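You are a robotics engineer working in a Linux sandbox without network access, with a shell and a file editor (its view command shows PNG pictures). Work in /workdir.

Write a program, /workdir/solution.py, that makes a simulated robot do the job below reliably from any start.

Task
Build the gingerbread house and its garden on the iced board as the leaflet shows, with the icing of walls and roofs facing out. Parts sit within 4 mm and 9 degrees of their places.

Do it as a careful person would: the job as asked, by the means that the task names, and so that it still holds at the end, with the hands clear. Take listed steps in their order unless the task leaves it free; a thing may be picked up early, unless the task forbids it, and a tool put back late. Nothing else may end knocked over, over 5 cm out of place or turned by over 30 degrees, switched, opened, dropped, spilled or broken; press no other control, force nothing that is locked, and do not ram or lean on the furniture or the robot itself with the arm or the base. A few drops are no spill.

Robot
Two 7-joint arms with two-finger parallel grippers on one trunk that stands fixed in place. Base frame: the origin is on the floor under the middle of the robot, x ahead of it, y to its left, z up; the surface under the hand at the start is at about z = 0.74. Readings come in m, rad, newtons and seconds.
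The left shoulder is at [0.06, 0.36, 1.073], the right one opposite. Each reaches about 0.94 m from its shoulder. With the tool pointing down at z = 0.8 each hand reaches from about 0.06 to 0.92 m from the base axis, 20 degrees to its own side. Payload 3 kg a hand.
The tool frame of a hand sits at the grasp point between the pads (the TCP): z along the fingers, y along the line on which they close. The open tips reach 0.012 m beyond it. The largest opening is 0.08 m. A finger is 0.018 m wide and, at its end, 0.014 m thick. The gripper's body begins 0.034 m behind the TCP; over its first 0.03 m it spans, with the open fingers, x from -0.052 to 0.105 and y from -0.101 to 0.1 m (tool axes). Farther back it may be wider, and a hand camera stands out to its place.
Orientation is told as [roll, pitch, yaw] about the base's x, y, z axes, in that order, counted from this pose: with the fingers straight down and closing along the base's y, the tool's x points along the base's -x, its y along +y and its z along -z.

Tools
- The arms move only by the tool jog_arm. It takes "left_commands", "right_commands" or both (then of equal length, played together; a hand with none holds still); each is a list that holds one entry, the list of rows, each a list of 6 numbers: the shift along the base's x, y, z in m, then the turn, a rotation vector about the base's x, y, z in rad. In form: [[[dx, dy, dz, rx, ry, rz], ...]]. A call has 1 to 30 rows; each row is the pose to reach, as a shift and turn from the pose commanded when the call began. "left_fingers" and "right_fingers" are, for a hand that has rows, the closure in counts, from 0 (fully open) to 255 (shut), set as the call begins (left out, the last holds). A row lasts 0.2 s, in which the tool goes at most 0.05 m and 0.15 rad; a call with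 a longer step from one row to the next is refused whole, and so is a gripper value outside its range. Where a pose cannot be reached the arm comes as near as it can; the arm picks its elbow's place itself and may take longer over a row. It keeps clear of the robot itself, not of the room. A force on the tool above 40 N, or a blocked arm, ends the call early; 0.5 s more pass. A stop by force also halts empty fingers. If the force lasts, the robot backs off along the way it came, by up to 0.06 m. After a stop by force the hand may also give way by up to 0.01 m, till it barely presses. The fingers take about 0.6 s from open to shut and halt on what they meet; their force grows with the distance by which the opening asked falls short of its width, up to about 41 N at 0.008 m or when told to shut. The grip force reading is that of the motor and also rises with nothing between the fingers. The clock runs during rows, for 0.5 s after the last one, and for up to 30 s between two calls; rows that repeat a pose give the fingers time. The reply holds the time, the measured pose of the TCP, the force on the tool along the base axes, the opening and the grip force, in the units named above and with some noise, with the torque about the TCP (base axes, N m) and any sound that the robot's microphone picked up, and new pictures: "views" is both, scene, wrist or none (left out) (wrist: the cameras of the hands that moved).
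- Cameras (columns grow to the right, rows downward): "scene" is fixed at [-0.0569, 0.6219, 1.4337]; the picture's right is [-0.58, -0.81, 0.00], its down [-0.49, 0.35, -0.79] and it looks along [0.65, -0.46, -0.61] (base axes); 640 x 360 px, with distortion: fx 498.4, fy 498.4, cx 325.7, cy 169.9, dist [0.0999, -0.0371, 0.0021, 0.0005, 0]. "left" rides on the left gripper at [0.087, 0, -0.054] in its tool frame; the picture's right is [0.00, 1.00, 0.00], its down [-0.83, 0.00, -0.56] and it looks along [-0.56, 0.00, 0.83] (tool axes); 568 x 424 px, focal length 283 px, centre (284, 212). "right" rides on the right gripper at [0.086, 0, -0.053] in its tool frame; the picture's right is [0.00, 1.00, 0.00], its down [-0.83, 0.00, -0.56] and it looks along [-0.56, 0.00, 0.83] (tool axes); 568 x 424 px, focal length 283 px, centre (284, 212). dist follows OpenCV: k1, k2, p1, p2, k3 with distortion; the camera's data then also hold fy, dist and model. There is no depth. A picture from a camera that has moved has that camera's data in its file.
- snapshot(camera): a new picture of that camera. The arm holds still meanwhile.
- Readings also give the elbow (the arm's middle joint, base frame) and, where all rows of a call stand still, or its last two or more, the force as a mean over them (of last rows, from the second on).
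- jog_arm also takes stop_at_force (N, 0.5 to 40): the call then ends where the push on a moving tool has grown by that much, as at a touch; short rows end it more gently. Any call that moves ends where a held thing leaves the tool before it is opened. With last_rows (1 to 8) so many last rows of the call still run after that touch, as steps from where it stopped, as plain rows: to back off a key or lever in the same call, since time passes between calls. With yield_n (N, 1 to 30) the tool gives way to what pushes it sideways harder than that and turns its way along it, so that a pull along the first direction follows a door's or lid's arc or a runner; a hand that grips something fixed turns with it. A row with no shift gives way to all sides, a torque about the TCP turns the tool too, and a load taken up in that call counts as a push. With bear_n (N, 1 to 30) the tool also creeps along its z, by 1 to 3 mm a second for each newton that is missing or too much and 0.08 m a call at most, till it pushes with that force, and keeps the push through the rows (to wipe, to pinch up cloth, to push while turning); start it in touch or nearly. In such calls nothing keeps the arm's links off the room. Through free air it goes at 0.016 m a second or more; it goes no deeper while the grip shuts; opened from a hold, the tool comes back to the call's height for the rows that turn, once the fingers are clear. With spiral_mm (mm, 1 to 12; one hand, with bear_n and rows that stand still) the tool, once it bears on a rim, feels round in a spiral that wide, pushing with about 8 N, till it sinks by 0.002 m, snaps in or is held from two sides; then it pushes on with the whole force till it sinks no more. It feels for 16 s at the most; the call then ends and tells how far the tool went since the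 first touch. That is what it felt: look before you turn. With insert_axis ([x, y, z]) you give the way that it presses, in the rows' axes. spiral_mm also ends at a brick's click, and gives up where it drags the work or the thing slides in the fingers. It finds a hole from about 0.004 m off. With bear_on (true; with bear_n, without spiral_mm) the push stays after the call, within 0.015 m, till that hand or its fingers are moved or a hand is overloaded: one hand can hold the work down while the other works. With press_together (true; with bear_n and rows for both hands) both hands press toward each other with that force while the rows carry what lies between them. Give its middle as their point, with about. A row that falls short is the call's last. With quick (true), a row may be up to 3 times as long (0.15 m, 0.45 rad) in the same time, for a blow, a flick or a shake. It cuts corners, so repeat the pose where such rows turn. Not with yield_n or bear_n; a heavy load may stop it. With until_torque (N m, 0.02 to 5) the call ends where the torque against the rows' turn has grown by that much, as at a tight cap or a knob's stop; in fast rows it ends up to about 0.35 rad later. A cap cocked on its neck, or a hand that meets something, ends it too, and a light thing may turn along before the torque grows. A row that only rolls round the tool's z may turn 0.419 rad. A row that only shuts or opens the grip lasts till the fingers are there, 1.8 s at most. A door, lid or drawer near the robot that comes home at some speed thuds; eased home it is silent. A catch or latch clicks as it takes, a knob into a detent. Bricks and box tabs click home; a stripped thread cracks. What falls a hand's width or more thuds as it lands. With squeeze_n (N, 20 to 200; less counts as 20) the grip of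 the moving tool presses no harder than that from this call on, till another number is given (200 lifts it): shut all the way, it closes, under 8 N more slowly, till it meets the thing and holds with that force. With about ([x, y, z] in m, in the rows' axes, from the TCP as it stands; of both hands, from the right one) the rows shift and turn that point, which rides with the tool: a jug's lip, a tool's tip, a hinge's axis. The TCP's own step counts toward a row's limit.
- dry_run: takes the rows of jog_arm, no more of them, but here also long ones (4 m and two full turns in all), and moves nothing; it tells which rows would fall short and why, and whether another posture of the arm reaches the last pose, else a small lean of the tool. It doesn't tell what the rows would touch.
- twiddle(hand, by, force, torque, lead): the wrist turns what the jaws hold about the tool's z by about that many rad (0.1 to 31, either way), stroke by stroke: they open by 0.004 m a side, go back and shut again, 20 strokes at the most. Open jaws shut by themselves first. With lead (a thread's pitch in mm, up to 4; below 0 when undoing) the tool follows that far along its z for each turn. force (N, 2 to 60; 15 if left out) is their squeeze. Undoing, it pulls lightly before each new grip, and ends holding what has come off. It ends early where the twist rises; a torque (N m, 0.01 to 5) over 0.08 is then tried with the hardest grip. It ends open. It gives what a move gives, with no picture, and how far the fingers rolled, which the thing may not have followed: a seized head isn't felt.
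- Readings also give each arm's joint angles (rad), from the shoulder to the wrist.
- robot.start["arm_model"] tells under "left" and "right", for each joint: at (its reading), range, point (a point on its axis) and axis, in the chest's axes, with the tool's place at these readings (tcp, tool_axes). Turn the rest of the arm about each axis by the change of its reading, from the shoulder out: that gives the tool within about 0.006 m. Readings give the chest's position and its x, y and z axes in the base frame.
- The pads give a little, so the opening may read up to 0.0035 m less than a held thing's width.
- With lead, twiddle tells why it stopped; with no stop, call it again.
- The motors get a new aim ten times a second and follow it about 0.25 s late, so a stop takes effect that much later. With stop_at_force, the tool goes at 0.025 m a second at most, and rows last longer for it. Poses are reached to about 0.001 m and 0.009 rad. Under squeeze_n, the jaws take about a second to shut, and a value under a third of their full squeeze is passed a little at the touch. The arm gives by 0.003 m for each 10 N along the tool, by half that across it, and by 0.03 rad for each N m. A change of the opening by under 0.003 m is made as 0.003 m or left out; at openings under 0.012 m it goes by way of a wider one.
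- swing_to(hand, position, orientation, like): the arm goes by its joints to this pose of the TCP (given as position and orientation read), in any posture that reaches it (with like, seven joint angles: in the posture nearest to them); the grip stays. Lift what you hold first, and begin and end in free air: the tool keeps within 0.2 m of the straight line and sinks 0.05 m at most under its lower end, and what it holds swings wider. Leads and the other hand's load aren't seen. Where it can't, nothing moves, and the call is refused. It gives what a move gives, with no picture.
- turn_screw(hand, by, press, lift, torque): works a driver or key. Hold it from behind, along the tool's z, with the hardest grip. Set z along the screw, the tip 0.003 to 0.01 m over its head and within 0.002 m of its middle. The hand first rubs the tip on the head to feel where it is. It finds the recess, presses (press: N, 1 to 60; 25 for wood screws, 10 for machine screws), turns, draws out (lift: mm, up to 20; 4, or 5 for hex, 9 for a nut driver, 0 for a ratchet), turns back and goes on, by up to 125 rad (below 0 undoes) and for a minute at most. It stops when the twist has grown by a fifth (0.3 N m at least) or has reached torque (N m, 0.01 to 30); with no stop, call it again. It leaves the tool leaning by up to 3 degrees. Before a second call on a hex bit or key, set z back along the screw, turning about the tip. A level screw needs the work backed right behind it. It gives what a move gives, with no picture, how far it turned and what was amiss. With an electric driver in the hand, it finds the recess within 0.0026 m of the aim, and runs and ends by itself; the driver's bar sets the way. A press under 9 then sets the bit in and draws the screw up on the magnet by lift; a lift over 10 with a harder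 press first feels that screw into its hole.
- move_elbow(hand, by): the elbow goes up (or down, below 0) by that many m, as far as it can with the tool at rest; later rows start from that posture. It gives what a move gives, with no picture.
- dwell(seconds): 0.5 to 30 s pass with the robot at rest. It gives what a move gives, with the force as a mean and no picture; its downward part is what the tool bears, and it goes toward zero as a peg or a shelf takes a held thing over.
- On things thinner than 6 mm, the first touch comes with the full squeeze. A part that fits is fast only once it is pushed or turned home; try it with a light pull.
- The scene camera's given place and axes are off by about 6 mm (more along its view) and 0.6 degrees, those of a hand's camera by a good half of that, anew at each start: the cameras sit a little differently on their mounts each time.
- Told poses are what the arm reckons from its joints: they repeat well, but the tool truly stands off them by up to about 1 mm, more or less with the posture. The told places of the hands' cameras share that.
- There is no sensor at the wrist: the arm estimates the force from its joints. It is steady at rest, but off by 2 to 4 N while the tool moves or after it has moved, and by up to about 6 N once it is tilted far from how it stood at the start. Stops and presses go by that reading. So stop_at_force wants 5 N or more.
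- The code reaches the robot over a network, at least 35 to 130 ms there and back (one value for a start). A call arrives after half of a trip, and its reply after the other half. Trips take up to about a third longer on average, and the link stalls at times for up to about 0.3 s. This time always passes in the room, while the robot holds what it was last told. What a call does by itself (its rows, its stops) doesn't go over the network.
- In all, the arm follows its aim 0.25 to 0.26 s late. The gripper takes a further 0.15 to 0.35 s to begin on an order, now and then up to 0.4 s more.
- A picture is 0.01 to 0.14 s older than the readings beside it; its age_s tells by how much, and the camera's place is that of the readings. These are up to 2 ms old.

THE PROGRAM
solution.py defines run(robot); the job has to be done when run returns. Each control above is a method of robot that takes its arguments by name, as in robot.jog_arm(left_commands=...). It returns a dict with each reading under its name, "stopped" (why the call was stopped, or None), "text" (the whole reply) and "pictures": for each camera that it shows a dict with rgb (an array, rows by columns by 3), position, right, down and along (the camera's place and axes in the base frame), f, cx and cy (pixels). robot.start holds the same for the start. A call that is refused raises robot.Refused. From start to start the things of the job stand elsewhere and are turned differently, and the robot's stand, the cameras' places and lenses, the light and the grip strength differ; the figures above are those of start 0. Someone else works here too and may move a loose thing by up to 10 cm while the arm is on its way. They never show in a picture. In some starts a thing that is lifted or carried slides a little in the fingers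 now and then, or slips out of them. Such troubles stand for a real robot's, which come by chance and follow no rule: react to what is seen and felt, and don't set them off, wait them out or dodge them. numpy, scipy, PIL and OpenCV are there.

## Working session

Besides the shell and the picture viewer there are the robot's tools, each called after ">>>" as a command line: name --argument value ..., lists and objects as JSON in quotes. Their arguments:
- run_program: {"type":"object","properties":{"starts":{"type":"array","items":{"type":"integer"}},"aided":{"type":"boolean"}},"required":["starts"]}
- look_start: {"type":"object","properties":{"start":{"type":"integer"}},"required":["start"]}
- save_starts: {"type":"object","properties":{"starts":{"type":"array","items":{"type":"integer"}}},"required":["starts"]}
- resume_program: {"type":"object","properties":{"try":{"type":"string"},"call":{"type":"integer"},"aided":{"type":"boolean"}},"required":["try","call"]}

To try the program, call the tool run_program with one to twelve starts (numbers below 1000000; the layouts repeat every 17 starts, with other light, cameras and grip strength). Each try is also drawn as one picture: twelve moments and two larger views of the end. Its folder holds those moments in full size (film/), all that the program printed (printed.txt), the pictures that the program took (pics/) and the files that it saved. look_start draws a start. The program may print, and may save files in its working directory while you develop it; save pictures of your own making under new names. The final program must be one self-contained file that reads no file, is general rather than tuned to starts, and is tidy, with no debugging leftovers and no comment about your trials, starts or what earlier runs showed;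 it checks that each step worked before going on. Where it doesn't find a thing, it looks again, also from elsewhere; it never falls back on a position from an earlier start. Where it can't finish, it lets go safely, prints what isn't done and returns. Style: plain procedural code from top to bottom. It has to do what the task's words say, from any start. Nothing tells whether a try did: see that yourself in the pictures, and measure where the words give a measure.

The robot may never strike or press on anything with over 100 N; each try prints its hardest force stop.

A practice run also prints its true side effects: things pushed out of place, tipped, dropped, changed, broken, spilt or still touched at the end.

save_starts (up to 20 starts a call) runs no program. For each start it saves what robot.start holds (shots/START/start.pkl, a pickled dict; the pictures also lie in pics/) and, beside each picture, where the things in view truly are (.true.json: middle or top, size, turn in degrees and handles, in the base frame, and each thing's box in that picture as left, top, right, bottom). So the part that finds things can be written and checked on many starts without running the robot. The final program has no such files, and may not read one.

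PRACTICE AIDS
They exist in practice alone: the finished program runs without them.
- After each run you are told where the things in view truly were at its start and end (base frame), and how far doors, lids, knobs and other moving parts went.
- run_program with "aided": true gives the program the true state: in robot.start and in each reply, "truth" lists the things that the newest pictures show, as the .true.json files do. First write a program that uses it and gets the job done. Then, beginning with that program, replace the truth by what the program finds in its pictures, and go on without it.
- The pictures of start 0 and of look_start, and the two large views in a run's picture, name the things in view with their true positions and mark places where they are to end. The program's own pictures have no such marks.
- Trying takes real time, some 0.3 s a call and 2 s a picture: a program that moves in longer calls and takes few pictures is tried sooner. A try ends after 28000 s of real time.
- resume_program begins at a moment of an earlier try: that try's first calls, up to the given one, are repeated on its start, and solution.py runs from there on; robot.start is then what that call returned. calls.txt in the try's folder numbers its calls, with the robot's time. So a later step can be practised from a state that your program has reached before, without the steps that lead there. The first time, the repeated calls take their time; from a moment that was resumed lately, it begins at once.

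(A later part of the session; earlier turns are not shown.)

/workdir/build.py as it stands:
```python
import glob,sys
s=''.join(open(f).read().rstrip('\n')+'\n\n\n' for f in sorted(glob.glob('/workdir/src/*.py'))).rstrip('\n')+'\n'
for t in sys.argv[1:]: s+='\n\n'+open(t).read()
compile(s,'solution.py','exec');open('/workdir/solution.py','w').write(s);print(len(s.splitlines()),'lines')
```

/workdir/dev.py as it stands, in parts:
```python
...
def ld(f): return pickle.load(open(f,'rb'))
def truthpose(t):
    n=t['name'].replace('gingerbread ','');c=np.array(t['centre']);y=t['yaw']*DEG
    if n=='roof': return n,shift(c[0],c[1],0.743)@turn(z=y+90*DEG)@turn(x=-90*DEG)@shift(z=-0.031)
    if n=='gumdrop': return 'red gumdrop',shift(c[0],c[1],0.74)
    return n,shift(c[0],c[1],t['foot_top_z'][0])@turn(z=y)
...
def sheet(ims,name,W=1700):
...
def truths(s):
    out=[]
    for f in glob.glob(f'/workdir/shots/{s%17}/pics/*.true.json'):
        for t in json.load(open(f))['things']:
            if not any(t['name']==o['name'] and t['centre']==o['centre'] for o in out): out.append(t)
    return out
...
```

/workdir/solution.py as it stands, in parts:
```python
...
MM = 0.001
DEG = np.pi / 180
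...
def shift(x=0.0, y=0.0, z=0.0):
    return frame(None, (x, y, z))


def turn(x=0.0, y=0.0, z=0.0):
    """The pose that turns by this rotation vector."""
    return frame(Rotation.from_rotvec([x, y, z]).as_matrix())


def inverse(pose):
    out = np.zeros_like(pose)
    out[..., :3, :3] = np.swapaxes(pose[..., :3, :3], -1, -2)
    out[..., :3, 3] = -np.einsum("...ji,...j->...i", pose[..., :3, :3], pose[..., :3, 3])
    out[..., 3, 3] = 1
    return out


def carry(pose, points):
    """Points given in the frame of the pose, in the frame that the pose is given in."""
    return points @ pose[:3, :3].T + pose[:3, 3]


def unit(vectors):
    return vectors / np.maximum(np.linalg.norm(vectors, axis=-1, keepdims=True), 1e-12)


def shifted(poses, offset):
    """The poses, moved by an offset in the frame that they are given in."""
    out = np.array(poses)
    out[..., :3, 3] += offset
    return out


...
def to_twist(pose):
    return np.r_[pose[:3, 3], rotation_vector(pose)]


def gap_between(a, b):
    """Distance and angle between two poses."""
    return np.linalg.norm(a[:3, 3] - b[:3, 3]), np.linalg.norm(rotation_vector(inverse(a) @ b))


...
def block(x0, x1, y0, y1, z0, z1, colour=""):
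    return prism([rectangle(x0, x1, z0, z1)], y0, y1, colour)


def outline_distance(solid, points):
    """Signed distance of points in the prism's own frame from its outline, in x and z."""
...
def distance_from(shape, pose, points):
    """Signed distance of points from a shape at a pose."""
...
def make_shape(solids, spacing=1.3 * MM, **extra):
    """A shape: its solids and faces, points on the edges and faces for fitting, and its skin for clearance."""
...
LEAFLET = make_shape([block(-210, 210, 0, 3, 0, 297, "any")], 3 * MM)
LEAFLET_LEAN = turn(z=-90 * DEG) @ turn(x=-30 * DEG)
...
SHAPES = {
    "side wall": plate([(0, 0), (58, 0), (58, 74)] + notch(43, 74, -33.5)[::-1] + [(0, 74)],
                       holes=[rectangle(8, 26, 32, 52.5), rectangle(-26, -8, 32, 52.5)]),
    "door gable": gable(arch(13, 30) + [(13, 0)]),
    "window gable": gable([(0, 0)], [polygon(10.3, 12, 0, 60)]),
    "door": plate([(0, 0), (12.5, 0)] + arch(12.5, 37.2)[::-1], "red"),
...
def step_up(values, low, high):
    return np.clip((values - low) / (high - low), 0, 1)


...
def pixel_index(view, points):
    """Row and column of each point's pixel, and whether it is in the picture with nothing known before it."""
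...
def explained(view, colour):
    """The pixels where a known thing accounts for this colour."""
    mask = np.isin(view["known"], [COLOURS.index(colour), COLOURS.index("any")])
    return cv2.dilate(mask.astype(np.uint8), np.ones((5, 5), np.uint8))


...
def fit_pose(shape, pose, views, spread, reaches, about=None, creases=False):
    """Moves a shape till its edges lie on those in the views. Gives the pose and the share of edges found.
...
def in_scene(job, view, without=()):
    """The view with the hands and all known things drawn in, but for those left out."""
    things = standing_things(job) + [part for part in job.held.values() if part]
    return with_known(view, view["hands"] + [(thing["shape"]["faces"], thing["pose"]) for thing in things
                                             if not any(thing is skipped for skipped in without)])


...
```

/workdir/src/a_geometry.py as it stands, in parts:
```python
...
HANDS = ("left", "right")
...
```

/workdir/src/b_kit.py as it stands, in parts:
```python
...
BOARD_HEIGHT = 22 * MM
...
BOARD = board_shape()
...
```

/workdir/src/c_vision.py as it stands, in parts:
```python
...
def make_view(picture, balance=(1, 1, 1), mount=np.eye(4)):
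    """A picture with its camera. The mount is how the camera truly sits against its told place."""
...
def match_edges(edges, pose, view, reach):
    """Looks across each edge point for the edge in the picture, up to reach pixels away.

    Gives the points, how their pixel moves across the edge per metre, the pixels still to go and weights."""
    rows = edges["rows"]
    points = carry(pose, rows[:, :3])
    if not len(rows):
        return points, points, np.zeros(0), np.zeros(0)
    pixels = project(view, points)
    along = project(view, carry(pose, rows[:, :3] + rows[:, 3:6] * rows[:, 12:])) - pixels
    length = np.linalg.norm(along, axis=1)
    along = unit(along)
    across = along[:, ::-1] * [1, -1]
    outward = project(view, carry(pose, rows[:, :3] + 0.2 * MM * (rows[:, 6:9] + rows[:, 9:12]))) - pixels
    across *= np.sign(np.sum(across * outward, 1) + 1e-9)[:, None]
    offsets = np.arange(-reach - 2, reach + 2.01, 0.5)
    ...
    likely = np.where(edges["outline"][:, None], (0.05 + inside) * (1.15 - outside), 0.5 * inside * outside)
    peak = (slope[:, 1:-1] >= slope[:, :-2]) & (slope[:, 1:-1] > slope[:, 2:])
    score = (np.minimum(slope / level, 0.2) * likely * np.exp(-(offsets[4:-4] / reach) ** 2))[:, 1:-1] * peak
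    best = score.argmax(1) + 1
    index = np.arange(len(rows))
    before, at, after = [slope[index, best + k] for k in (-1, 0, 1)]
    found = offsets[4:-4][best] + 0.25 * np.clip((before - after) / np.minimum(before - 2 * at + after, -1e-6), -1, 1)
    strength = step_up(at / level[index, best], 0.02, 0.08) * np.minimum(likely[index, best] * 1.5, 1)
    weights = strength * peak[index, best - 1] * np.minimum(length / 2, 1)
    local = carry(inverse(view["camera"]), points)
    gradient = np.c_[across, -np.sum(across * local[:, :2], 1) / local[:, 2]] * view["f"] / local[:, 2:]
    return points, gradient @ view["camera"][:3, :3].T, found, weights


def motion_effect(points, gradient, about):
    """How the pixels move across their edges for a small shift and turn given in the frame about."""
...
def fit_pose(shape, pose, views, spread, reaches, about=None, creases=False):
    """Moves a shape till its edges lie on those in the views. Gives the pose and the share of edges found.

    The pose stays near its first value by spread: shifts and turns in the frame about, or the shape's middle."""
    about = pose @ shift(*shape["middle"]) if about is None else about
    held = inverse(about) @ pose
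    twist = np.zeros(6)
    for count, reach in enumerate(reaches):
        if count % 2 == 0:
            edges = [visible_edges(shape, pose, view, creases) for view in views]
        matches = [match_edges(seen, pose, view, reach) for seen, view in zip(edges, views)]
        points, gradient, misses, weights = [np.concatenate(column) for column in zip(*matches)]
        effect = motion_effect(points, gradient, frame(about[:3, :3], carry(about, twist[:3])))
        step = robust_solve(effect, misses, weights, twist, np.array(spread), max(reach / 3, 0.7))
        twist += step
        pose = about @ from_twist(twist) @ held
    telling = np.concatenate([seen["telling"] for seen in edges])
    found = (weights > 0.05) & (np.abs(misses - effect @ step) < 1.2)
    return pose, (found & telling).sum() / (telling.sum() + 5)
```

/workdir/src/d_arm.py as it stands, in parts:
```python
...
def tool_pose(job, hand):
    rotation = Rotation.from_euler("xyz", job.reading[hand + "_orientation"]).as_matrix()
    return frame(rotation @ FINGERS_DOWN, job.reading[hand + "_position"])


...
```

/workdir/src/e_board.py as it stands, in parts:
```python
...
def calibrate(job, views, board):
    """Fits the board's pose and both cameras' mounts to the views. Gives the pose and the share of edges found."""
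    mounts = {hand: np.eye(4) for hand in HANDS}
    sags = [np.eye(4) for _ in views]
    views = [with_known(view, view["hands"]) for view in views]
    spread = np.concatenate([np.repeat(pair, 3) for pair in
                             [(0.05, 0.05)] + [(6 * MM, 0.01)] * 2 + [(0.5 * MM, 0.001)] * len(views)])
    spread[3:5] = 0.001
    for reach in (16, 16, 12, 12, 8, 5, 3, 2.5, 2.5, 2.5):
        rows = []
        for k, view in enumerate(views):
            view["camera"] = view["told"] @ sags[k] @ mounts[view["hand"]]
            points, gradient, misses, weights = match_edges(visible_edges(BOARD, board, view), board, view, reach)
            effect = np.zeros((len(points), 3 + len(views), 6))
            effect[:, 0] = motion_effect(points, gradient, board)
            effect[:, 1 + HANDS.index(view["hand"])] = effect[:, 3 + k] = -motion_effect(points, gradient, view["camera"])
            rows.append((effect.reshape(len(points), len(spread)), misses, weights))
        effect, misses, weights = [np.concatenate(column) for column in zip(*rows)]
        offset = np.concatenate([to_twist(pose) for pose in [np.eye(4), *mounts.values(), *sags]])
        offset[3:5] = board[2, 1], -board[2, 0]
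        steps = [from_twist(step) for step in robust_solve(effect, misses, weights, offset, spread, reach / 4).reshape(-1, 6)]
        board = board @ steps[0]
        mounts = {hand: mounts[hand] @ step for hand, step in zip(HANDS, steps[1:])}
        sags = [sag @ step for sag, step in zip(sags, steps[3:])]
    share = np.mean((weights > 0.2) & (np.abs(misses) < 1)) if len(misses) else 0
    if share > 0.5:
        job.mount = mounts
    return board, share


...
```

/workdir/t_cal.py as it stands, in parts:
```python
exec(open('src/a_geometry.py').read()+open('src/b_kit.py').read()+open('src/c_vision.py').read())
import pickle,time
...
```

```bash
cd /workdir; cat >> dev.py <<'E'
def survey(s):
    d=ld(sorted(glob.glob(f'/workdir/runs/*_start{s}/survey.pkl'))[-1])
    full=lambda v: dict(v,**{k:x for k,x in make_view(v['picture'],d['balance'][v['hand']]).items() if k in('image','maps')})
    job=SimpleNamespace(robot=None,reading=d['reading'],table=d['board'][2,3]-BOARD_HEIGHT,board=dict(shape=BOARD,pose=d['board']),parts=[],held=dict.fromkeys(HANDS),in_hand={},random=np.random.default_rng(1),arms=d['arms'],mount=d['mount'],balance=d['balance'],lens=d['lens'])
    job.fixtures=[job.board];job.aim={h:tool_pose(job,h) for h in HANDS}
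    return job,[full(v) for v in d['close']],[full(v) for v in d['views']]
def img(v,k=1): return cv2.resize(np.clip(v['image'],0,255).astype(np.uint8)[::-1,::-1],None,fx=k,fy=k,interpolation=cv2.INTER_AREA)
E
python - <<'E'
exec(open('dev.py').read())
job,c,v=survey(7)
sheet([img(x,0.6) for x in c+v],'a',W=1750)
E
```

```text
(no output)
```

View /workdir/pics/a.png

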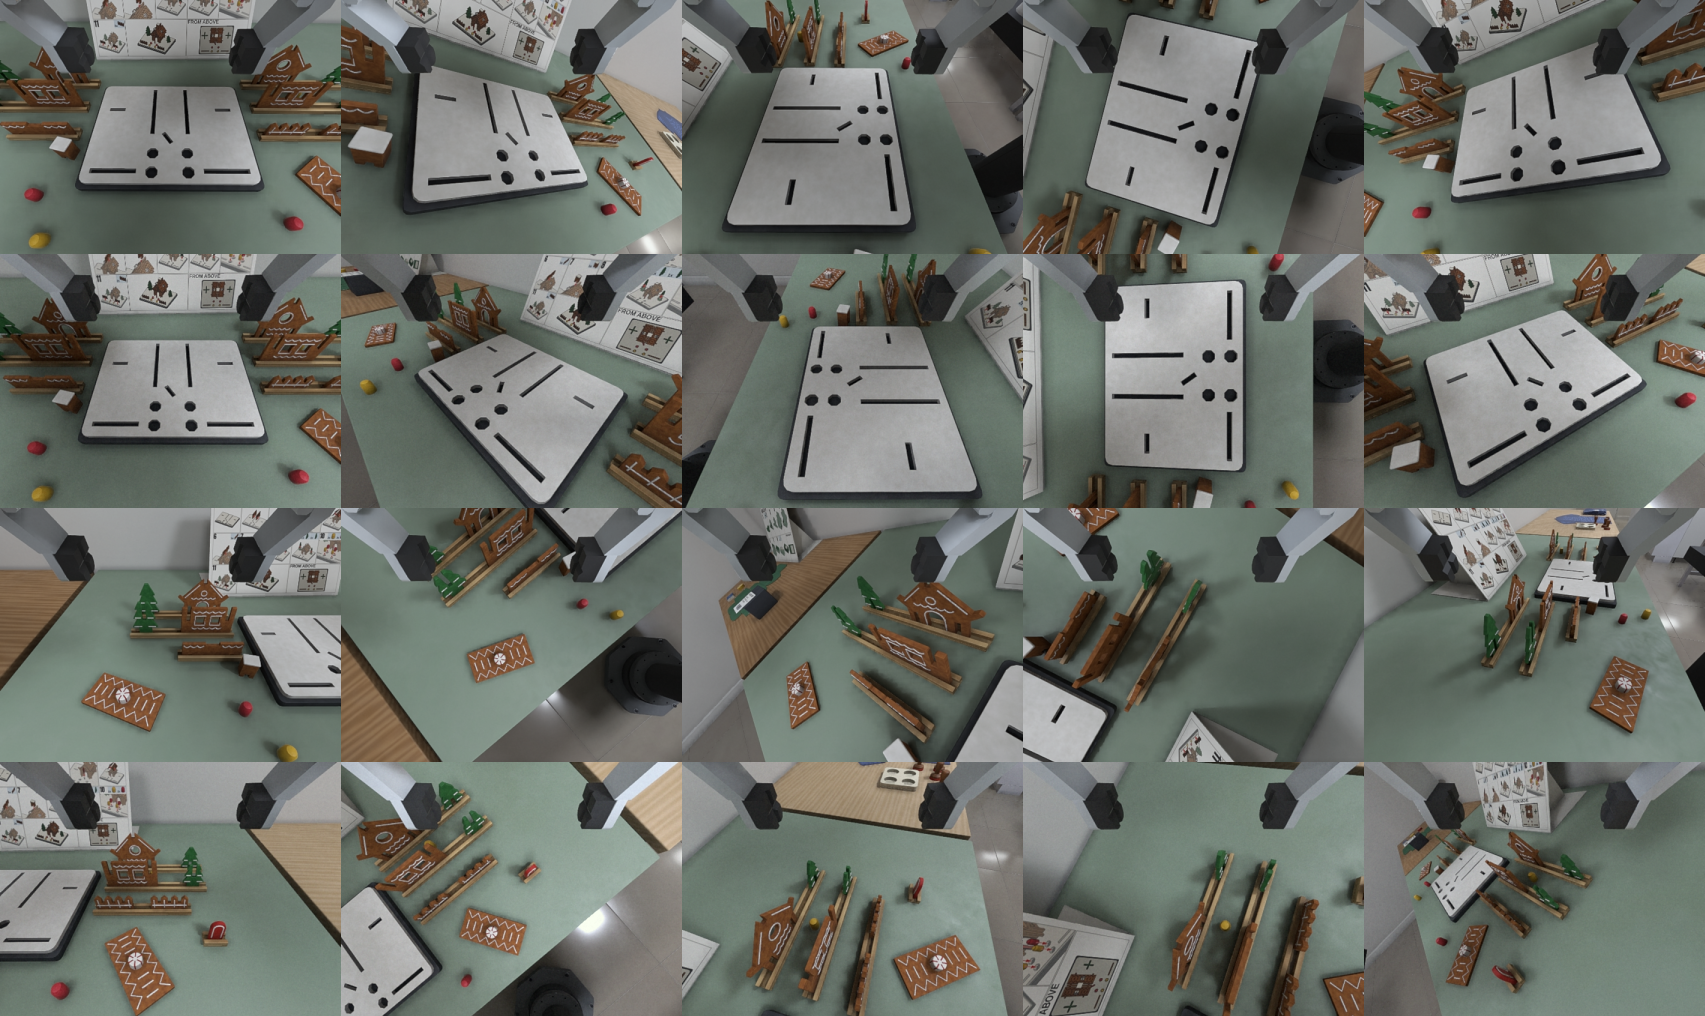

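```bash
cd /workdir
cat > src/f_search.py <<'E'
# ---------------------------------------------------------------------------------------------------
# Finding the leaflet and the parts
# ---------------------------------------------------------------------------------------------------

HALF_TURNS = [turn(x=np.pi), turn(y=np.pi), turn(z=np.pi)]
RESTS = np.array([np.eye(4), turn(x=90 * DEG), turn(x=-90 * DEG), turn(y=90 * DEG), turn(y=-90 * DEG), turn(x=np.pi)])
RACK_FLOOR = 4 * MM
FOUND = 0.42                      # share of a part's edges that has to be seen


def find_leaflet(job, views):
    """The leaflet's pose, from the step between paper and table along its lower edge and sides."""
    rim = [((x, 0, 0), (0, 0, 1)) for x in np.linspace(-200, 200, 14)]
    rim += [((side * 210, 0, z), (-side, 0, 0)) for side in (1, -1) for z in (15, 35, 55)]
    points, inward = np.array(rim).transpose(1, 0, 2)
    views = [in_scene(job, view, [job.leaflet]) for view in views]
    middle, span = np.array([0.22, 0, 0]), np.array([0.12, 0.16, 40 * DEG])
    for count, step in ((12000, 9), (3000, 4), (2000, 2)):
        tries = middle + span * job.random.uniform(-1, 1, (count, 3))
        poses = np.tile(np.eye(4), (count, 1, 1))
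        poses[:, :3, :3] = Rotation.from_euler("z", tries[:, 2:]).as_matrix()
        poses[:, :3, 3] = np.c_[tries[:, :2], np.full(count, -BOARD_HEIGHT)]
        poses = job.board["pose"] @ poses @ LEAFLET_LEAN
        score = np.zeros(count)
        for view in views:
            (inner, seen), (outer, also) = [pixel_index(view, placed_points(poses, (points + s * step * inward) * MM))
                                            for s in (1, -1)]
            score += np.sum((view["maps"]["white"][inner] - view["maps"]["white"][outer]) * seen * also, 1)
        middle, span = tries[score.argmax()], np.array([0.1, 0.3, 0.25]) * span
    return poses[score.argmax()], score.max() / len(rim)


def placed_points(poses, points):
    return points.astype(np.float32) @ np.swapaxes(poses[:, :3, :3], 1, 2).astype(np.float32) \
        + poses[:, None, :3, 3].astype(np.float32)


def gain_map(view, colour):
    """For each pixel: 1 where it has the colour and nothing known accounts for that, -1 where it has not."""
    if colour not in view["gains"]:
        seen = cv2.morphologyEx(view["maps"][colour], cv2.MORPH_CLOSE, np.ones((5, 5), np.uint8))
        view["gains"][colour] = np.where(explained(view, colour), 0.2 * seen, seen) - (1 - seen)
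    return view["gains"][colour]


def surface_sample(shape, count):
    area = np.cumsum(shape["surface"][:, 6])
    picks = np.searchsorted(area, (np.arange(count) * 0.618034 % 1) * area[-1])
    return shape["surface"][picks], shape["surface_colours"][picks]


def colour_score(shape, poses, views, count):
    """For each pose: how much of the shape lies on its own colours, and how much of it is in sight at all."""
    surface, colours = surface_sample(shape, count)
    points = placed_points(poses, surface[:, :3])
    score, seen = np.zeros((2, len(poses)))
    for view in views:
        to_eye = np.einsum("nji,nj->ni", poses[:, :3, :3], view["camera"][:3, 3] - poses[:, :3, 3]) - shape["middle"]
        index, visible = pixel_index(view, points)
        weight = np.maximum(unit(to_eye) @ surface[:, 3:6].T, 0) * visible
        for colour in set(colours):
            own = colours == colour
            score += np.sum(weight[:, own] * gain_map(view, colour)[index[0][:, own], index[1][:, own]], 1)
        seen += weight.sum(1)
    return score / count, seen / count


def best_views(views, point, count):
    """Those of the views that show the point from nearest."""
    cloud = point + 0.02 * np.vstack([np.eye(3), -np.eye(3)[:2], np.zeros((1, 3))])
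    worth = [pixel_index(view, cloud)[1].mean() / np.linalg.norm(view["camera"][:3, 3] - point) for view in views]
    return [views[k] for k in np.argsort(worth)[::-1][:count] if worth[k] > 0] or views[:1]


def floor_height(job, points):
    local = carry(inverse(job.board["pose"]), points)
    return job.table + BOARD_HEIGHT * (np.abs(local[..., :2]) < BOARD["box"][1, :2]).all(-1)


def colour_cloud(job, colour, views, middle, span):
    """Points in a box on the table that have the colour in the views, with nothing known to account for it."""
    points = job.random.uniform(-1, 1, (int(5e5 * span[0] * span[1] * 4) + 30000, 3))
    points = np.c_[middle[:2] + points[:, :2] * span[:2], job.table + 3 * MM + points[:, 2] ** 2 * span[2]]
    score, seen = np.zeros((2, len(points)))
    for view in views:
        index, visible = pixel_index(view, points.astype(np.float32))
        score += gain_map(view, colour)[index] * visible
        seen += visible
    return points[(score > 0.3 * seen) & (score > 1.1)]


def lowest_corner(shape, poses):
    return (poses[:, 2, :3] @ shape["corners"].T).min(1) + poses[:, 2, 3]


def scatter(job, shape, cloud, count):
    """Random poses with their middles in the cloud. Most of them rest on a side, the others lean."""
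    random = job.random
    poses = RESTS[random.choice(6, count, p=[0.4, 0.22, 0.22, 0.05, 0.05, 0.06])]
    leaning = random.random(count) < 0.3
    lean = Rotation.from_rotvec(random.normal(0, 0.5, (count, 3)) * leaning[:, None])
    poses[:, :3, :3] = (Rotation.from_euler("z", random.uniform(0, 2 * np.pi, (count, 1))) * lean).as_matrix() @ poses[:, :3, :3]
    middles = cloud[random.integers(len(cloud), size=count)]
    poses[:, :3, 3] = middles - poses[:, :3, :3] @ shape["middle"]
    above = lowest_corner(shape, poses) - floor_height(job, middles)
    poses[:, 2, 3] -= np.where(random.random(count) < 0.75, above, np.minimum(above, 0))
    return poses


def climb(job, shape, poses, views):
    """Lets each of the poses drift to a better colour score nearby."""
    random, count, brood = job.random, len(poses), 12
    for scale in np.geomspace(1, 0.15, 14):
        steps = random.normal(0, scale, (count, brood, 6)) * np.repeat([7 * MM, 0.2], 3)
        steps[:, ::2, 2:5] = 0
        steps[:, 0] = 0
        tries = np.repeat(poses, brood, 0) @ shift(*shape["middle"])
        tries[:, :3, :3] = Rotation.from_rotvec(steps[..., 3:].reshape(-1, 3)).as_matrix() @ tries[:, :3, :3]
        tries = shifted(tries, steps[..., :3].reshape(-1, 3)) @ shift(*-shape["middle"])
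        tries[:, 2, 3] += np.maximum(job.table - lowest_corner(shape, tries), 0)
        scores = colour_score(shape, tries, views, 90)[0].reshape(count, brood)
        poses = tries[np.arange(count) * brood + scores.argmax(1)]
    return poses, scores.max(1)


def distinct(shape, poses, scores, count, apart):
    """The best of the poses that put the shape's box in different places."""
    marks = placed_points(poses, np.array([shape["middle"], *[shape["middle"] + axis for axis in np.diag(shape["box"][1] - shape["middle"])]]))
    marks[:, 1:] = np.abs(marks[:, 1:] - marks[:, :1])
    order, kept = np.argsort(-scores)[:40 * count], []
    while len(order) and len(kept) < count:
        kept.append(order[0])
        order = order[np.abs(marks[order] - marks[order[0]]).max((1, 2)) > apart]
    return poses[kept]


def refit(job, shape, pose, views, reaches=(7, 7, 5, 4, 3, 2, 2, 2)):
    """Fits a resting part from a rough pose. Gives the pose and how sure that is, from edges and colours."""
    views = best_views(views, carry(pose, shape["middle"]), 6)
    pose, share = fit_pose(shape, pose, views, np.repeat([6 * MM, 0.12], 3), reaches)
    score, seen = colour_score(shape, pose[None], views, 300)
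    sunk = max(job.table - 2 * MM - lowest_corner(shape, pose[None])[0], 0)
    return pose, share * step_up(score[0] / (seen[0] + 0.01), -0.4, 0.3) - 40 * sunk


def icing_forward(shape, pose, views):
    """Evidence that a plate's icing lies on its -y face (above 0) or on its other face (below 0)."""
    solid = shape["solids"][0]
    grid = np.stack(np.meshgrid(*[np.arange(solid["low"][k], solid["high"][k], 1.3 * MM) for k in range(3)]), -1)[0]
    grid = grid[outline_distance(solid, grid) < -2.5 * MM]
    evidence = 0
    for view in views:
        to_eye = unit(carry(inverse(pose), view["camera"][:3, 3]) - shape["middle"])
        index, visible = pixel_index(view, carry(pose, grid * (1, -np.sign(to_eye[1]), 1)))
        if visible.sum() > 50 and abs(to_eye[1]) > 0.3:
            blue = view["image"][index][visible, 2] + 8
            iced = np.mean(blue > 1.8 * np.median(blue))
            evidence -= to_eye[1] * visible.mean() * np.clip(iced / 0.03 - 1, -1, 1)
    return evidence


def search(job, shape, views, middle, span):
    """The best pose of the shape in a box on the table, and how sure that is."""
    cloud = colour_cloud(job, shape["colour"], views, middle, span)
    if len(cloud) < 2:
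        return None, 0
    poses = scatter(job, shape, cloud, int(np.clip(12 * len(cloud), 3000, 16000)))
    poses = distinct(shape, poses, colour_score(shape, poses, views, 36)[0], 50, 12 * MM)
    poses = distinct(shape, *climb(job, shape, poses, views), 6, 8 * MM)
    fits = [refit(job, shape, pose, views) for pose in poses]
    centre = shift(*shape["middle"])
    for pose, _ in sorted(fits, key=lambda fit: -fit[1])[:2]:
        flipped = np.array([pose @ centre @ flip @ inverse(centre) for flip in HALF_TURNS[:2]])
        near = best_views(views, carry(pose, shape["middle"]), 6)
        fits += [refit(job, shape, each, views) for each in [pose, *climb(job, shape, flipped, near)[0]]]
    pose, sureness = max(fits, key=lambda fit: fit[1])
    if len(shape["solids"]) == 1 and icing_forward(shape, pose, views) < 0:
        pose = pose @ turn(z=np.pi)
    return pose, sureness


def search_missing(job, views, middle, span):
    """Looks for all parts without a pose. The surest find is taken first, so that it is not mistaken for another."""
    finds = {}
    while True:
        missing = {part["kind"]: part for part in job.parts if part["pose"] is None}
        seen = [in_scene(job, view) for view in views] if missing else []
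        for kind, part in missing.items():
            if kind not in finds:
                finds[kind] = search(job, part["shape"], seen, middle, span)
        kind = max(missing, key=lambda each: finds[each][1], default=None)
        if kind is None or finds[kind][1] < FOUND:
            return
        part = missing[kind]
        part["pose"] = finds.pop(kind)[0]
        for other, (pose, sureness) in list(finds.items()):
            if SHAPES[other]["colour"] == part["shape"]["colour"] and (
                    sureness < FOUND or np.mean(distance_from(part["shape"], part["pose"],
                                                              carry(pose, SHAPES[other]["skin"])) < 4 * MM) > 0.1):
                del finds[other]


def racks_under(job, parts):
    """The racks: one runs under each row of upright plates that stand a little above the table."""
    racked = [part for part in parts if part["pose"] is not None and part["shape"]["flat"]
              and part["pose"][2, 2] > 0.95 and 1.5 * MM < part["pose"][2, 3] - job.table < 8 * MM]
    racks = []
    for part in sorted(racked, key=lambda each: -each["shape"]["box"][1, 0]):
        pose = shift(*part["pose"][:2, 3], job.table) @ turn(z=np.arctan2(part["pose"][1, 0], part["pose"][0, 0]))
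        row = [other for other in racked if (np.abs(carry(inverse(pose), other["pose"][:3, 3])[:2]) < (0.17, 0.01)).all()]
        if any(other is part for other in row):
            ends = np.concatenate([carry(inverse(pose) @ other["pose"], other["shape"]["corners"])[:, 0] for other in row])
            x0, x1 = ends.min() / MM - 6, ends.max() / MM + 6
            rails = [block(x0, x1, -10, -4, 0, 12, "brown"), block(x0, x1, 4, 10, 0, 12, "brown")]
            racks.append(dict(shape=make_shape(rails + [block(x0, x1, -4, 4, 0, 4, "brown")], 2 * MM), pose=pose))
            racked = [other for other in racked if not any(other is member for member in row)]
    return racks


E
cat > t8.py <<'E'
exec(open('dev.py').read())
import sys
KINDS=list(SHAPES)+['side wall','roof','fence','red gumdrop','yellow gumdrop']
_s=search
def search(job,shape,*a):
    t0=time.time();r=_s(job,shape,*a);k=[k for k in SHAPES if SHAPES[k] is shape][0]
    if '-v' in sys.argv: print('   ',k,round(r[1],2),r[0] is not None and r[0][:3,3],round(time.time()-t0,1))
    job.sure[k]=job.sure.get(k,[])+[round(float(r[1]),2)]
    return r
for s in map(int,[a for a in sys.argv[1:] if a!='-v']):
    job,c,v=survey(s);job.sure={};t0=time.time()
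    job.leaflet=dict(shape=LEAFLET,pose=None)
    P,q=find_leaflet(job,c+[v[0],v[5]]);job.leaflet['pose']=P;job.fixtures.append(job.leaflet)
    print(s,'leaflet',to_twist(inverse(job.board['pose'])@P@inverse(LEAFLET_LEAN))[[0,1,5]],q,time.time()-t0)
    job.parts=[dict(kind=k,shape=SHAPES[k],pose=None) for k in KINDS]
    search_missing(job,v+[c[0],c[5],c[3],c[8]],job.board['pose'][:3,3]+(0.03,0,0),np.array([.3,.68,.1]))
    tr=[truthpose(t) for t in truths(s)];out=[]
    for p in job.parts:
        if p['pose'] is None: out.append(p['kind']+' MISSING');continue
        m=carry(p['pose'],p['shape']['middle'])
        c_=[(np.linalg.norm(carry(T,p['shape']['middle'])-m),T) for n,T in tr if n==p['kind']]
        if 'gum' in p['kind']: out.append(f"{p['kind']} {m} tilt {np.degrees(np.arccos(p['pose'][2,2])):.0f}");continue
        if not c_: out.append(p['kind']+' no truth');continue
        d,T=min(c_,key=lambda x:x[0]);a=np.degrees(gap_between(T,p['pose'])[1])
        if p['kind'] in('roof','chimney'): a=min(a,abs(180-a))
        if d>0.003 or a>3: out.append(f"{p['kind']} {d*1000:.1f}mm {a:.0f}deg")
    print('  ',out,job.sure,round(time.time()-t0))
    job.fixtures+=racks_under(job,job.parts)
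    pickle.dump([(p['kind'],p['pose']) for p in job.parts]+[('leaflet',P)],open(f'found{s}.pkl','wb'))
E
python t8.py 7 -v
```

```text
7 leaflet [ 0.242 -0.006  0.015] 4.1472070693969725 0.4085681438446045
    side wall 0.82 [0.78  0.345 0.744] 2.3
    door gable 0.78 [0.855 0.346 0.744] 2.2
    window gable 0.78 [ 0.854 -0.145  0.743] 2.5
    door 0.76 [ 0.64  -0.31   0.743] 1.1
    roof 0.94 [ 0.615 -0.204  0.742] 2.0
    ridge 0.53 [ 0.615 -0.204  0.742] 1.8
    chimney 0.38 [ 0.642 -0.169  0.756] 2.0
    tall fir foot 0.75 [0.779 0.485 0.745] 1.8
    short fir foot 0.55 [0.854 0.486 0.763] 1.9
    tall fir tip 0.76 [0.854 0.486 0.745] 1.8
    short fir tip 0.59 [0.853 0.49  0.764] 1.9
    red gumdrop 0.75 [0.595 0.312 0.739] 1.0
    yellow gumdrop 0.82 [0.535 0.276 0.74 ] 1.1
    fence 0.45 [ 0.852 -0.136  0.749] 1.9
    roof 0.81 [0.587 0.517 0.743] 2.4
    ridge 0.56 [0.783 0.344 0.788] 2.5
    chimney 0.39 [ 0.863 -0.165  0.759] 1.9
    yellow gumdrop 0.34 [ 0.817 -0.19   0.74 ] 0.9
    side wall 0.81 [ 0.781 -0.145  0.743] 3.0
    ridge 0.45 [ 0.85  -0.154  0.755] 2.2
    chimney 0.4 [ 0.863 -0.115  0.762] 2.0
    chimney 0.39 [ 0.862 -0.115  0.763] 2.0
    chimney 0.44 [ 0.862 -0.114  0.763] 2.0
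    ridge 0.82 [0.71  0.345 0.744] 1.7
    chimney 0.78 [0.67  0.284 0.739] 1.6
    fence 0.7 [ 0.712 -0.12   0.746] 1.9
    short fir foot 0.59 [0.78  0.487 0.768] 1.9
    short fir tip 0.74 [ 0.857 -0.285  0.744] 2.0
    red gumdrop 0.68 [ 0.557 -0.078  0.74 ] 0.8
    short fir foot 0.72 [ 0.78  -0.285  0.744] 1.6
    fence 0.77 [ 0.71  -0.23   0.743] 1.6
   ['red gumdrop [ 0.557 -0.078  0.752] tilt 2', 'yellow gumdrop MISSING', 'fence 2.3mm 5deg', 'red gumdrop [0.595 0.312 0.751] tilt 1', 'yellow gumdrop [0.536 0.276 0.752] tilt 2'] {'side wall': [0.82, 0.81], 'door gable': [0.78], 'window gable': [0.78], 'door': [0.76], 'roof': [0.94, 0.81], 'ridge': [0.53, 0.56, 0.45, 0.82], 'chimney': [0.38, 0.39, 0.4, 0.39, 0.44, 0.78], 'tall fir foot': [0.75], 'short fir foot': [0.55, 0.59, 0.72], 'tall fir tip': [0.76], 'short fir tip': [0.59, 0.74], 'red gumdrop': [0.75, 0.68], 'yellow gumdrop': [0.82, 0.34], 'fence': [0.45, 0.7, 0.77]} 61
```

```bash
cd /workdir; python - <<'E'
s=open('src/c_vision.py').read()
s=s.replace("""    weights = strength * peak[index, best - 1] * np.minimum(length / 2, 1)
""","""    strength *= peak[index, best - 1]
""").replace("found, weights\n\n\ndef motion","found, strength * np.minimum(length / 2, 1), strength\n\n\ndef motion")
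s=s.replace("return points, points, np.zeros(0), np.zeros(0)","return points, points, *np.zeros((3, 0))")
s=s.replace("the pixels still to go and weights.","the pixels still to go, their\n    weights in a fit, and how clearly each edge was seen.")
s=s.replace("points, gradient, misses, weights = [np.conc","points, gradient, misses, weights, strength = [np.conc")
s=s.replace("found = (weights > 0.05) & (np.abs(misses - effect @ step) < 1.2)","found = (strength > 0.35) & (np.abs(misses - effect @ step) < 1.2)")
open('src/c_vision.py','w').write(s)
s=open('src/e_board.py').read()
s=s.replace("points, gradient, misses, weights = match_edges","points, gradient, misses, weights, _ = match_edges")
open('src/e_board.py','w').write(s)
s=open('src/f_search.py').read()
a=s.index("def search_missing");b=s.index("def racks_under")
s=s[:a]+'''def likeliest_kind(job, part, pose, sureness, views):
    """Among the missing parts that look alike, the one that fits best where this one was found."""
    best = part, pose, sureness
    for rival in job.parts:
        shape = rival["shape"]
        if (rival["pose"] is None and shape is not part["shape"] and shape["colour"] == part["shape"]["colour"]
                and 0.7 < shape["radius"] / part["shape"]["radius"] < 1.45):
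            near = best_views(views, carry(pose, part["shape"]["middle"]), 6)
            for start in climb(job, shape, np.array([pose, pose @ shift(*part["shape"]["middle"] - shape["middle"])]), near)[0]:
                fitted, likeness = refit(job, shape, start, views)
                if likeness > best[2]:
                    best = rival, fitted, likeness
    return best


def search_missing(job, views, middle, span, needed):
    """Looks for the parts without a pose, the large ones first. Gives the finds that were not sure enough."""
    hints = []
    for part in sorted(job.parts, key=lambda each: -each["shape"]["surface"][:, 6].sum()):
        while part["pose"] is None:
            seen = [in_scene(job, view) for view in views]
            pose, sureness = search(job, part["shape"], seen, middle, span)
            if sureness < needed:
                hints += [carry(pose, part["shape"]["middle"])] if sureness > 0.1 else []
                break
            found, pose, _ = likeliest_kind(job, part, pose, sureness, seen)
            plain = len(found["shape"]["solids"]) == 1
            found["pose"] = pose @ turn(z=np.pi) if plain and icing_forward(found["shape"], pose, seen) < 0 else pose
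    return hints


'''+s[b:]
a=s.index("    pose, sureness = max(fits");b=s.index("def likeliest_kind")
s=s[:a]+"    return max(fits, key=lambda fit: fit[1])\n\n\n"+s[b:]
s=s.replace("FOUND = 0.42                      # share of a part's edges that has to be seen","SURE, LIKELY = 0.55, 0.38         # shares of a part's edges that have to be seen")
open('src/f_search.py','w').write(s)
s=open('t8.py').read()
s=s.replace("    search_missing(job,v+[c[0],c[5],c[3],c[8]],job.board['pose'][:3,3]+(0.03,0,0),np.array([.3,.68,.1]))","""    for need in (SURE,LIKELY):
        job.fixtures=job.fixtures[:2]+racks_under(job,job.parts)
        search_missing(job,v+[c[0],c[5],c[3],c[8]],job.board['pose'][:3,3]+(0.03,0,0),np.array([.3,.68,.1]),need)""")
s=s.replace("""out.append(f"{p['kind']} {m} tilt {np.degrees(np.arccos(p['pose'][2,2])):.0f}");continue""","""out+=[f"{p['kind']} tilt {np.degrees(np.arccos(p['pose'][2,2])):.0f}"]*int(p['pose'][2,2]<.995);continue""")
s=s.replace("job.sure,round","{k[:7]:x for k,x in job.sure.items() if min(x)<.65},round")
open('t8.py','w').write(s)
E
export OMP_NUM_THREADS=1 OPENBLAS_NUM_THREADS=1; (python t8.py 7 0 3 > o1 2>&1 &  python t8.py 9 14 > o2 2>&1; wait); cat o1 o2
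```

```text
7 leaflet [ 0.242 -0.006  0.015] 4.1472070693969725 0.47683143615722656
   ['fence 2.2mm 5deg'] {} 37
0 leaflet [ 0.179 -0.08   0.072] 3.6141765415668488 0.3911936283111572
   ['door 0.8mm 179deg', 'chimney 1.8mm 3deg', 'fence 2.2mm 8deg'] {'tall fi': [0.63], 'door': [0.64]} 39
3 leaflet [ 0.216 -0.023  0.101] 4.281151747703552 0.4246861934661865
   ['door gable 490.5mm 1deg', 'window gable 488.4mm 0deg', 'short fir tip 0.7mm 5deg', 'fence 2.2mm 180deg', 'fence 1.6mm 6deg'] {'window ': [0.64], 'door ga': [0.59], 'tall fi': [0.57], 'chimney': [0.39, 0.38], 'short f': [0.55], 'door': [0.61]} 37
9 leaflet [ 0.227 -0.109  0.123] 3.8658807806670668 0.48686909675598145
   ['fence 0.5mm 5deg'] {'chimney': [0.62]} 37
14 leaflet [ 0.213 -0.082 -0.015] 3.5606525778770446 0.37559056282043457
   ['door 1.3mm 179deg', 'fence 1.8mm 4deg'] {'chimney': [0.38, 0.6], 'door': [0.55]} 38
```

```bash
cd /workdir; cat > t9.py <<'E'
exec(open('dev.py').read())
for s in (3,7,0,9,14):
    job,c,v=survey(s);F=ld(f'found{s}.pkl');job.fixtures.append(dict(shape=LEAFLET,pose=F[-1][1]))
    tr=[truthpose(t) for t in truths(s)]
    for known in (['side wall'],None):
      for where,kinds in (('door gable',['door gable','window gable']),('window gable',['window gable','door gable']),('tall fir tip',['tall fir tip','tall fir foot']),('short fir foot',['short fir foot','short fir tip'])):
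        T=[t for n,t in tr if n==where][0]
        job.parts=[dict(kind=n,shape=SHAPES[n],pose=t) for n,t in tr if (n in known if known else True)]
        job.fixtures=job.fixtures[:2]+([] if known else racks_under(job,job.parts));job.parts=[p for p in job.parts if p['kind']!=where]
        V=[in_scene(job,x) for x in v+[c[0],c[5],c[3],c[8]]];o=[]
        for k in kinds:
            P,q=refit(job,SHAPES[k],T,V);o.append((round(float(q),2),round(float(colour_score(SHAPES[k],P[None],V,1500)[0][0]*SHAPES[k]['surface'][:,6].sum()*1e3),1)))
        print(s,bool(known),where[:9],o,end=';')
      print()
E
python t9.py
```

```text
3 True door gabl [(0.63, 9.7), (0.63, 7.7)];3 True window ga [(0.6, 7.8), (0.58, 6.8)];3 True tall fir  [(0.56, 5.9), (0.36, 4.8)];3 True short fir [(0.56, 2.4), (0.47, 2.2)];
3 False door gabl [(0.7, 6.0), (0.66, 4.3)];3 False window ga [(0.69, 5.3), (0.63, 4.5)];3 False tall fir  [(0.68, 5.3), (0.46, 4.3)];3 False short fir [(0.61, 2.7), (0.48, 2.1)];
7 True door gabl [(0.77, 15.5), (0.72, 13.1)];7 True window ga [(0.75, 18.3), (0.7, 16.3)];7 True tall fir  [(0.73, 7.4), (0.54, 6.5)];7 True short fir [(0.71, 3.4), (0.57, 2.9)];
7 False door gabl [(0.86, 11.4), (0.83, 9.3)];7 False window ga [(0.83, 14.1), (0.79, 12.7)];7 False tall fir  [(0.87, 6.6), (0.67, 5.9)];7 False short fir [(0.77, 3.6), (0.58, 2.7)];
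0 True door gabl [(0.78, 17.2), (0.73, 14.4)];0 True window ga [(0.76, 12.1), (0.67, 10.4)];0 True tall fir  [(0.72, 7.5), (0.55, 6.7)];0 True short fir [(0.75, 4.0), (0.59, 4.0)];
0 False door gabl [(0.83, 12.7), (0.78, 10.3)];0 False window ga [(0.79, 8.0), (0.71, 6.8)];0 False tall fir  [(0.86, 6.5), (0.65, 5.6)];0 False short fir [(0.83, 4.4), (0.6, 3.9)];
9 True door gabl [(0.76, 15.6), (0.68, 13.0)];9 True window ga [(0.73, 17.2), (0.68, 15.5)];9 True tall fir  [(0.7, 8.1), (0.52, 7.4)];9 True short fir [(0.65, 3.2), (0.53, 2.7)];
9 False door gabl [(0.75, 12.2), (0.7, 10.0)];9 False window ga [(0.85, 12.8), (0.81, 11.7)];9 False tall fir  [(0.82, 7.1), (0.63, 6.5)];9 False short fir [(0.72, 3.6), (0.53, 2.6)];
14 True door gabl [(0.65, 11.6), (0.64, 8.9)];14 True window ga [(0.79, 12.1), (0.69, 10.5)];14 True tall fir  [(0.67, 7.0), (0.48, 6.2)];14 True short fir [(0.77, 3.8), (0.57, 3.3)];
14 False door gabl [(0.68, 8.1), (0.68, 5.7)];14 False window ga [(0.77, 8.6), (0.73, 7.3)];14 False tall fir  [(0.81, 6.2), (0.59, 5.6)];14 False short fir [(0.8, 4.0), (0.56, 3.1)];
```

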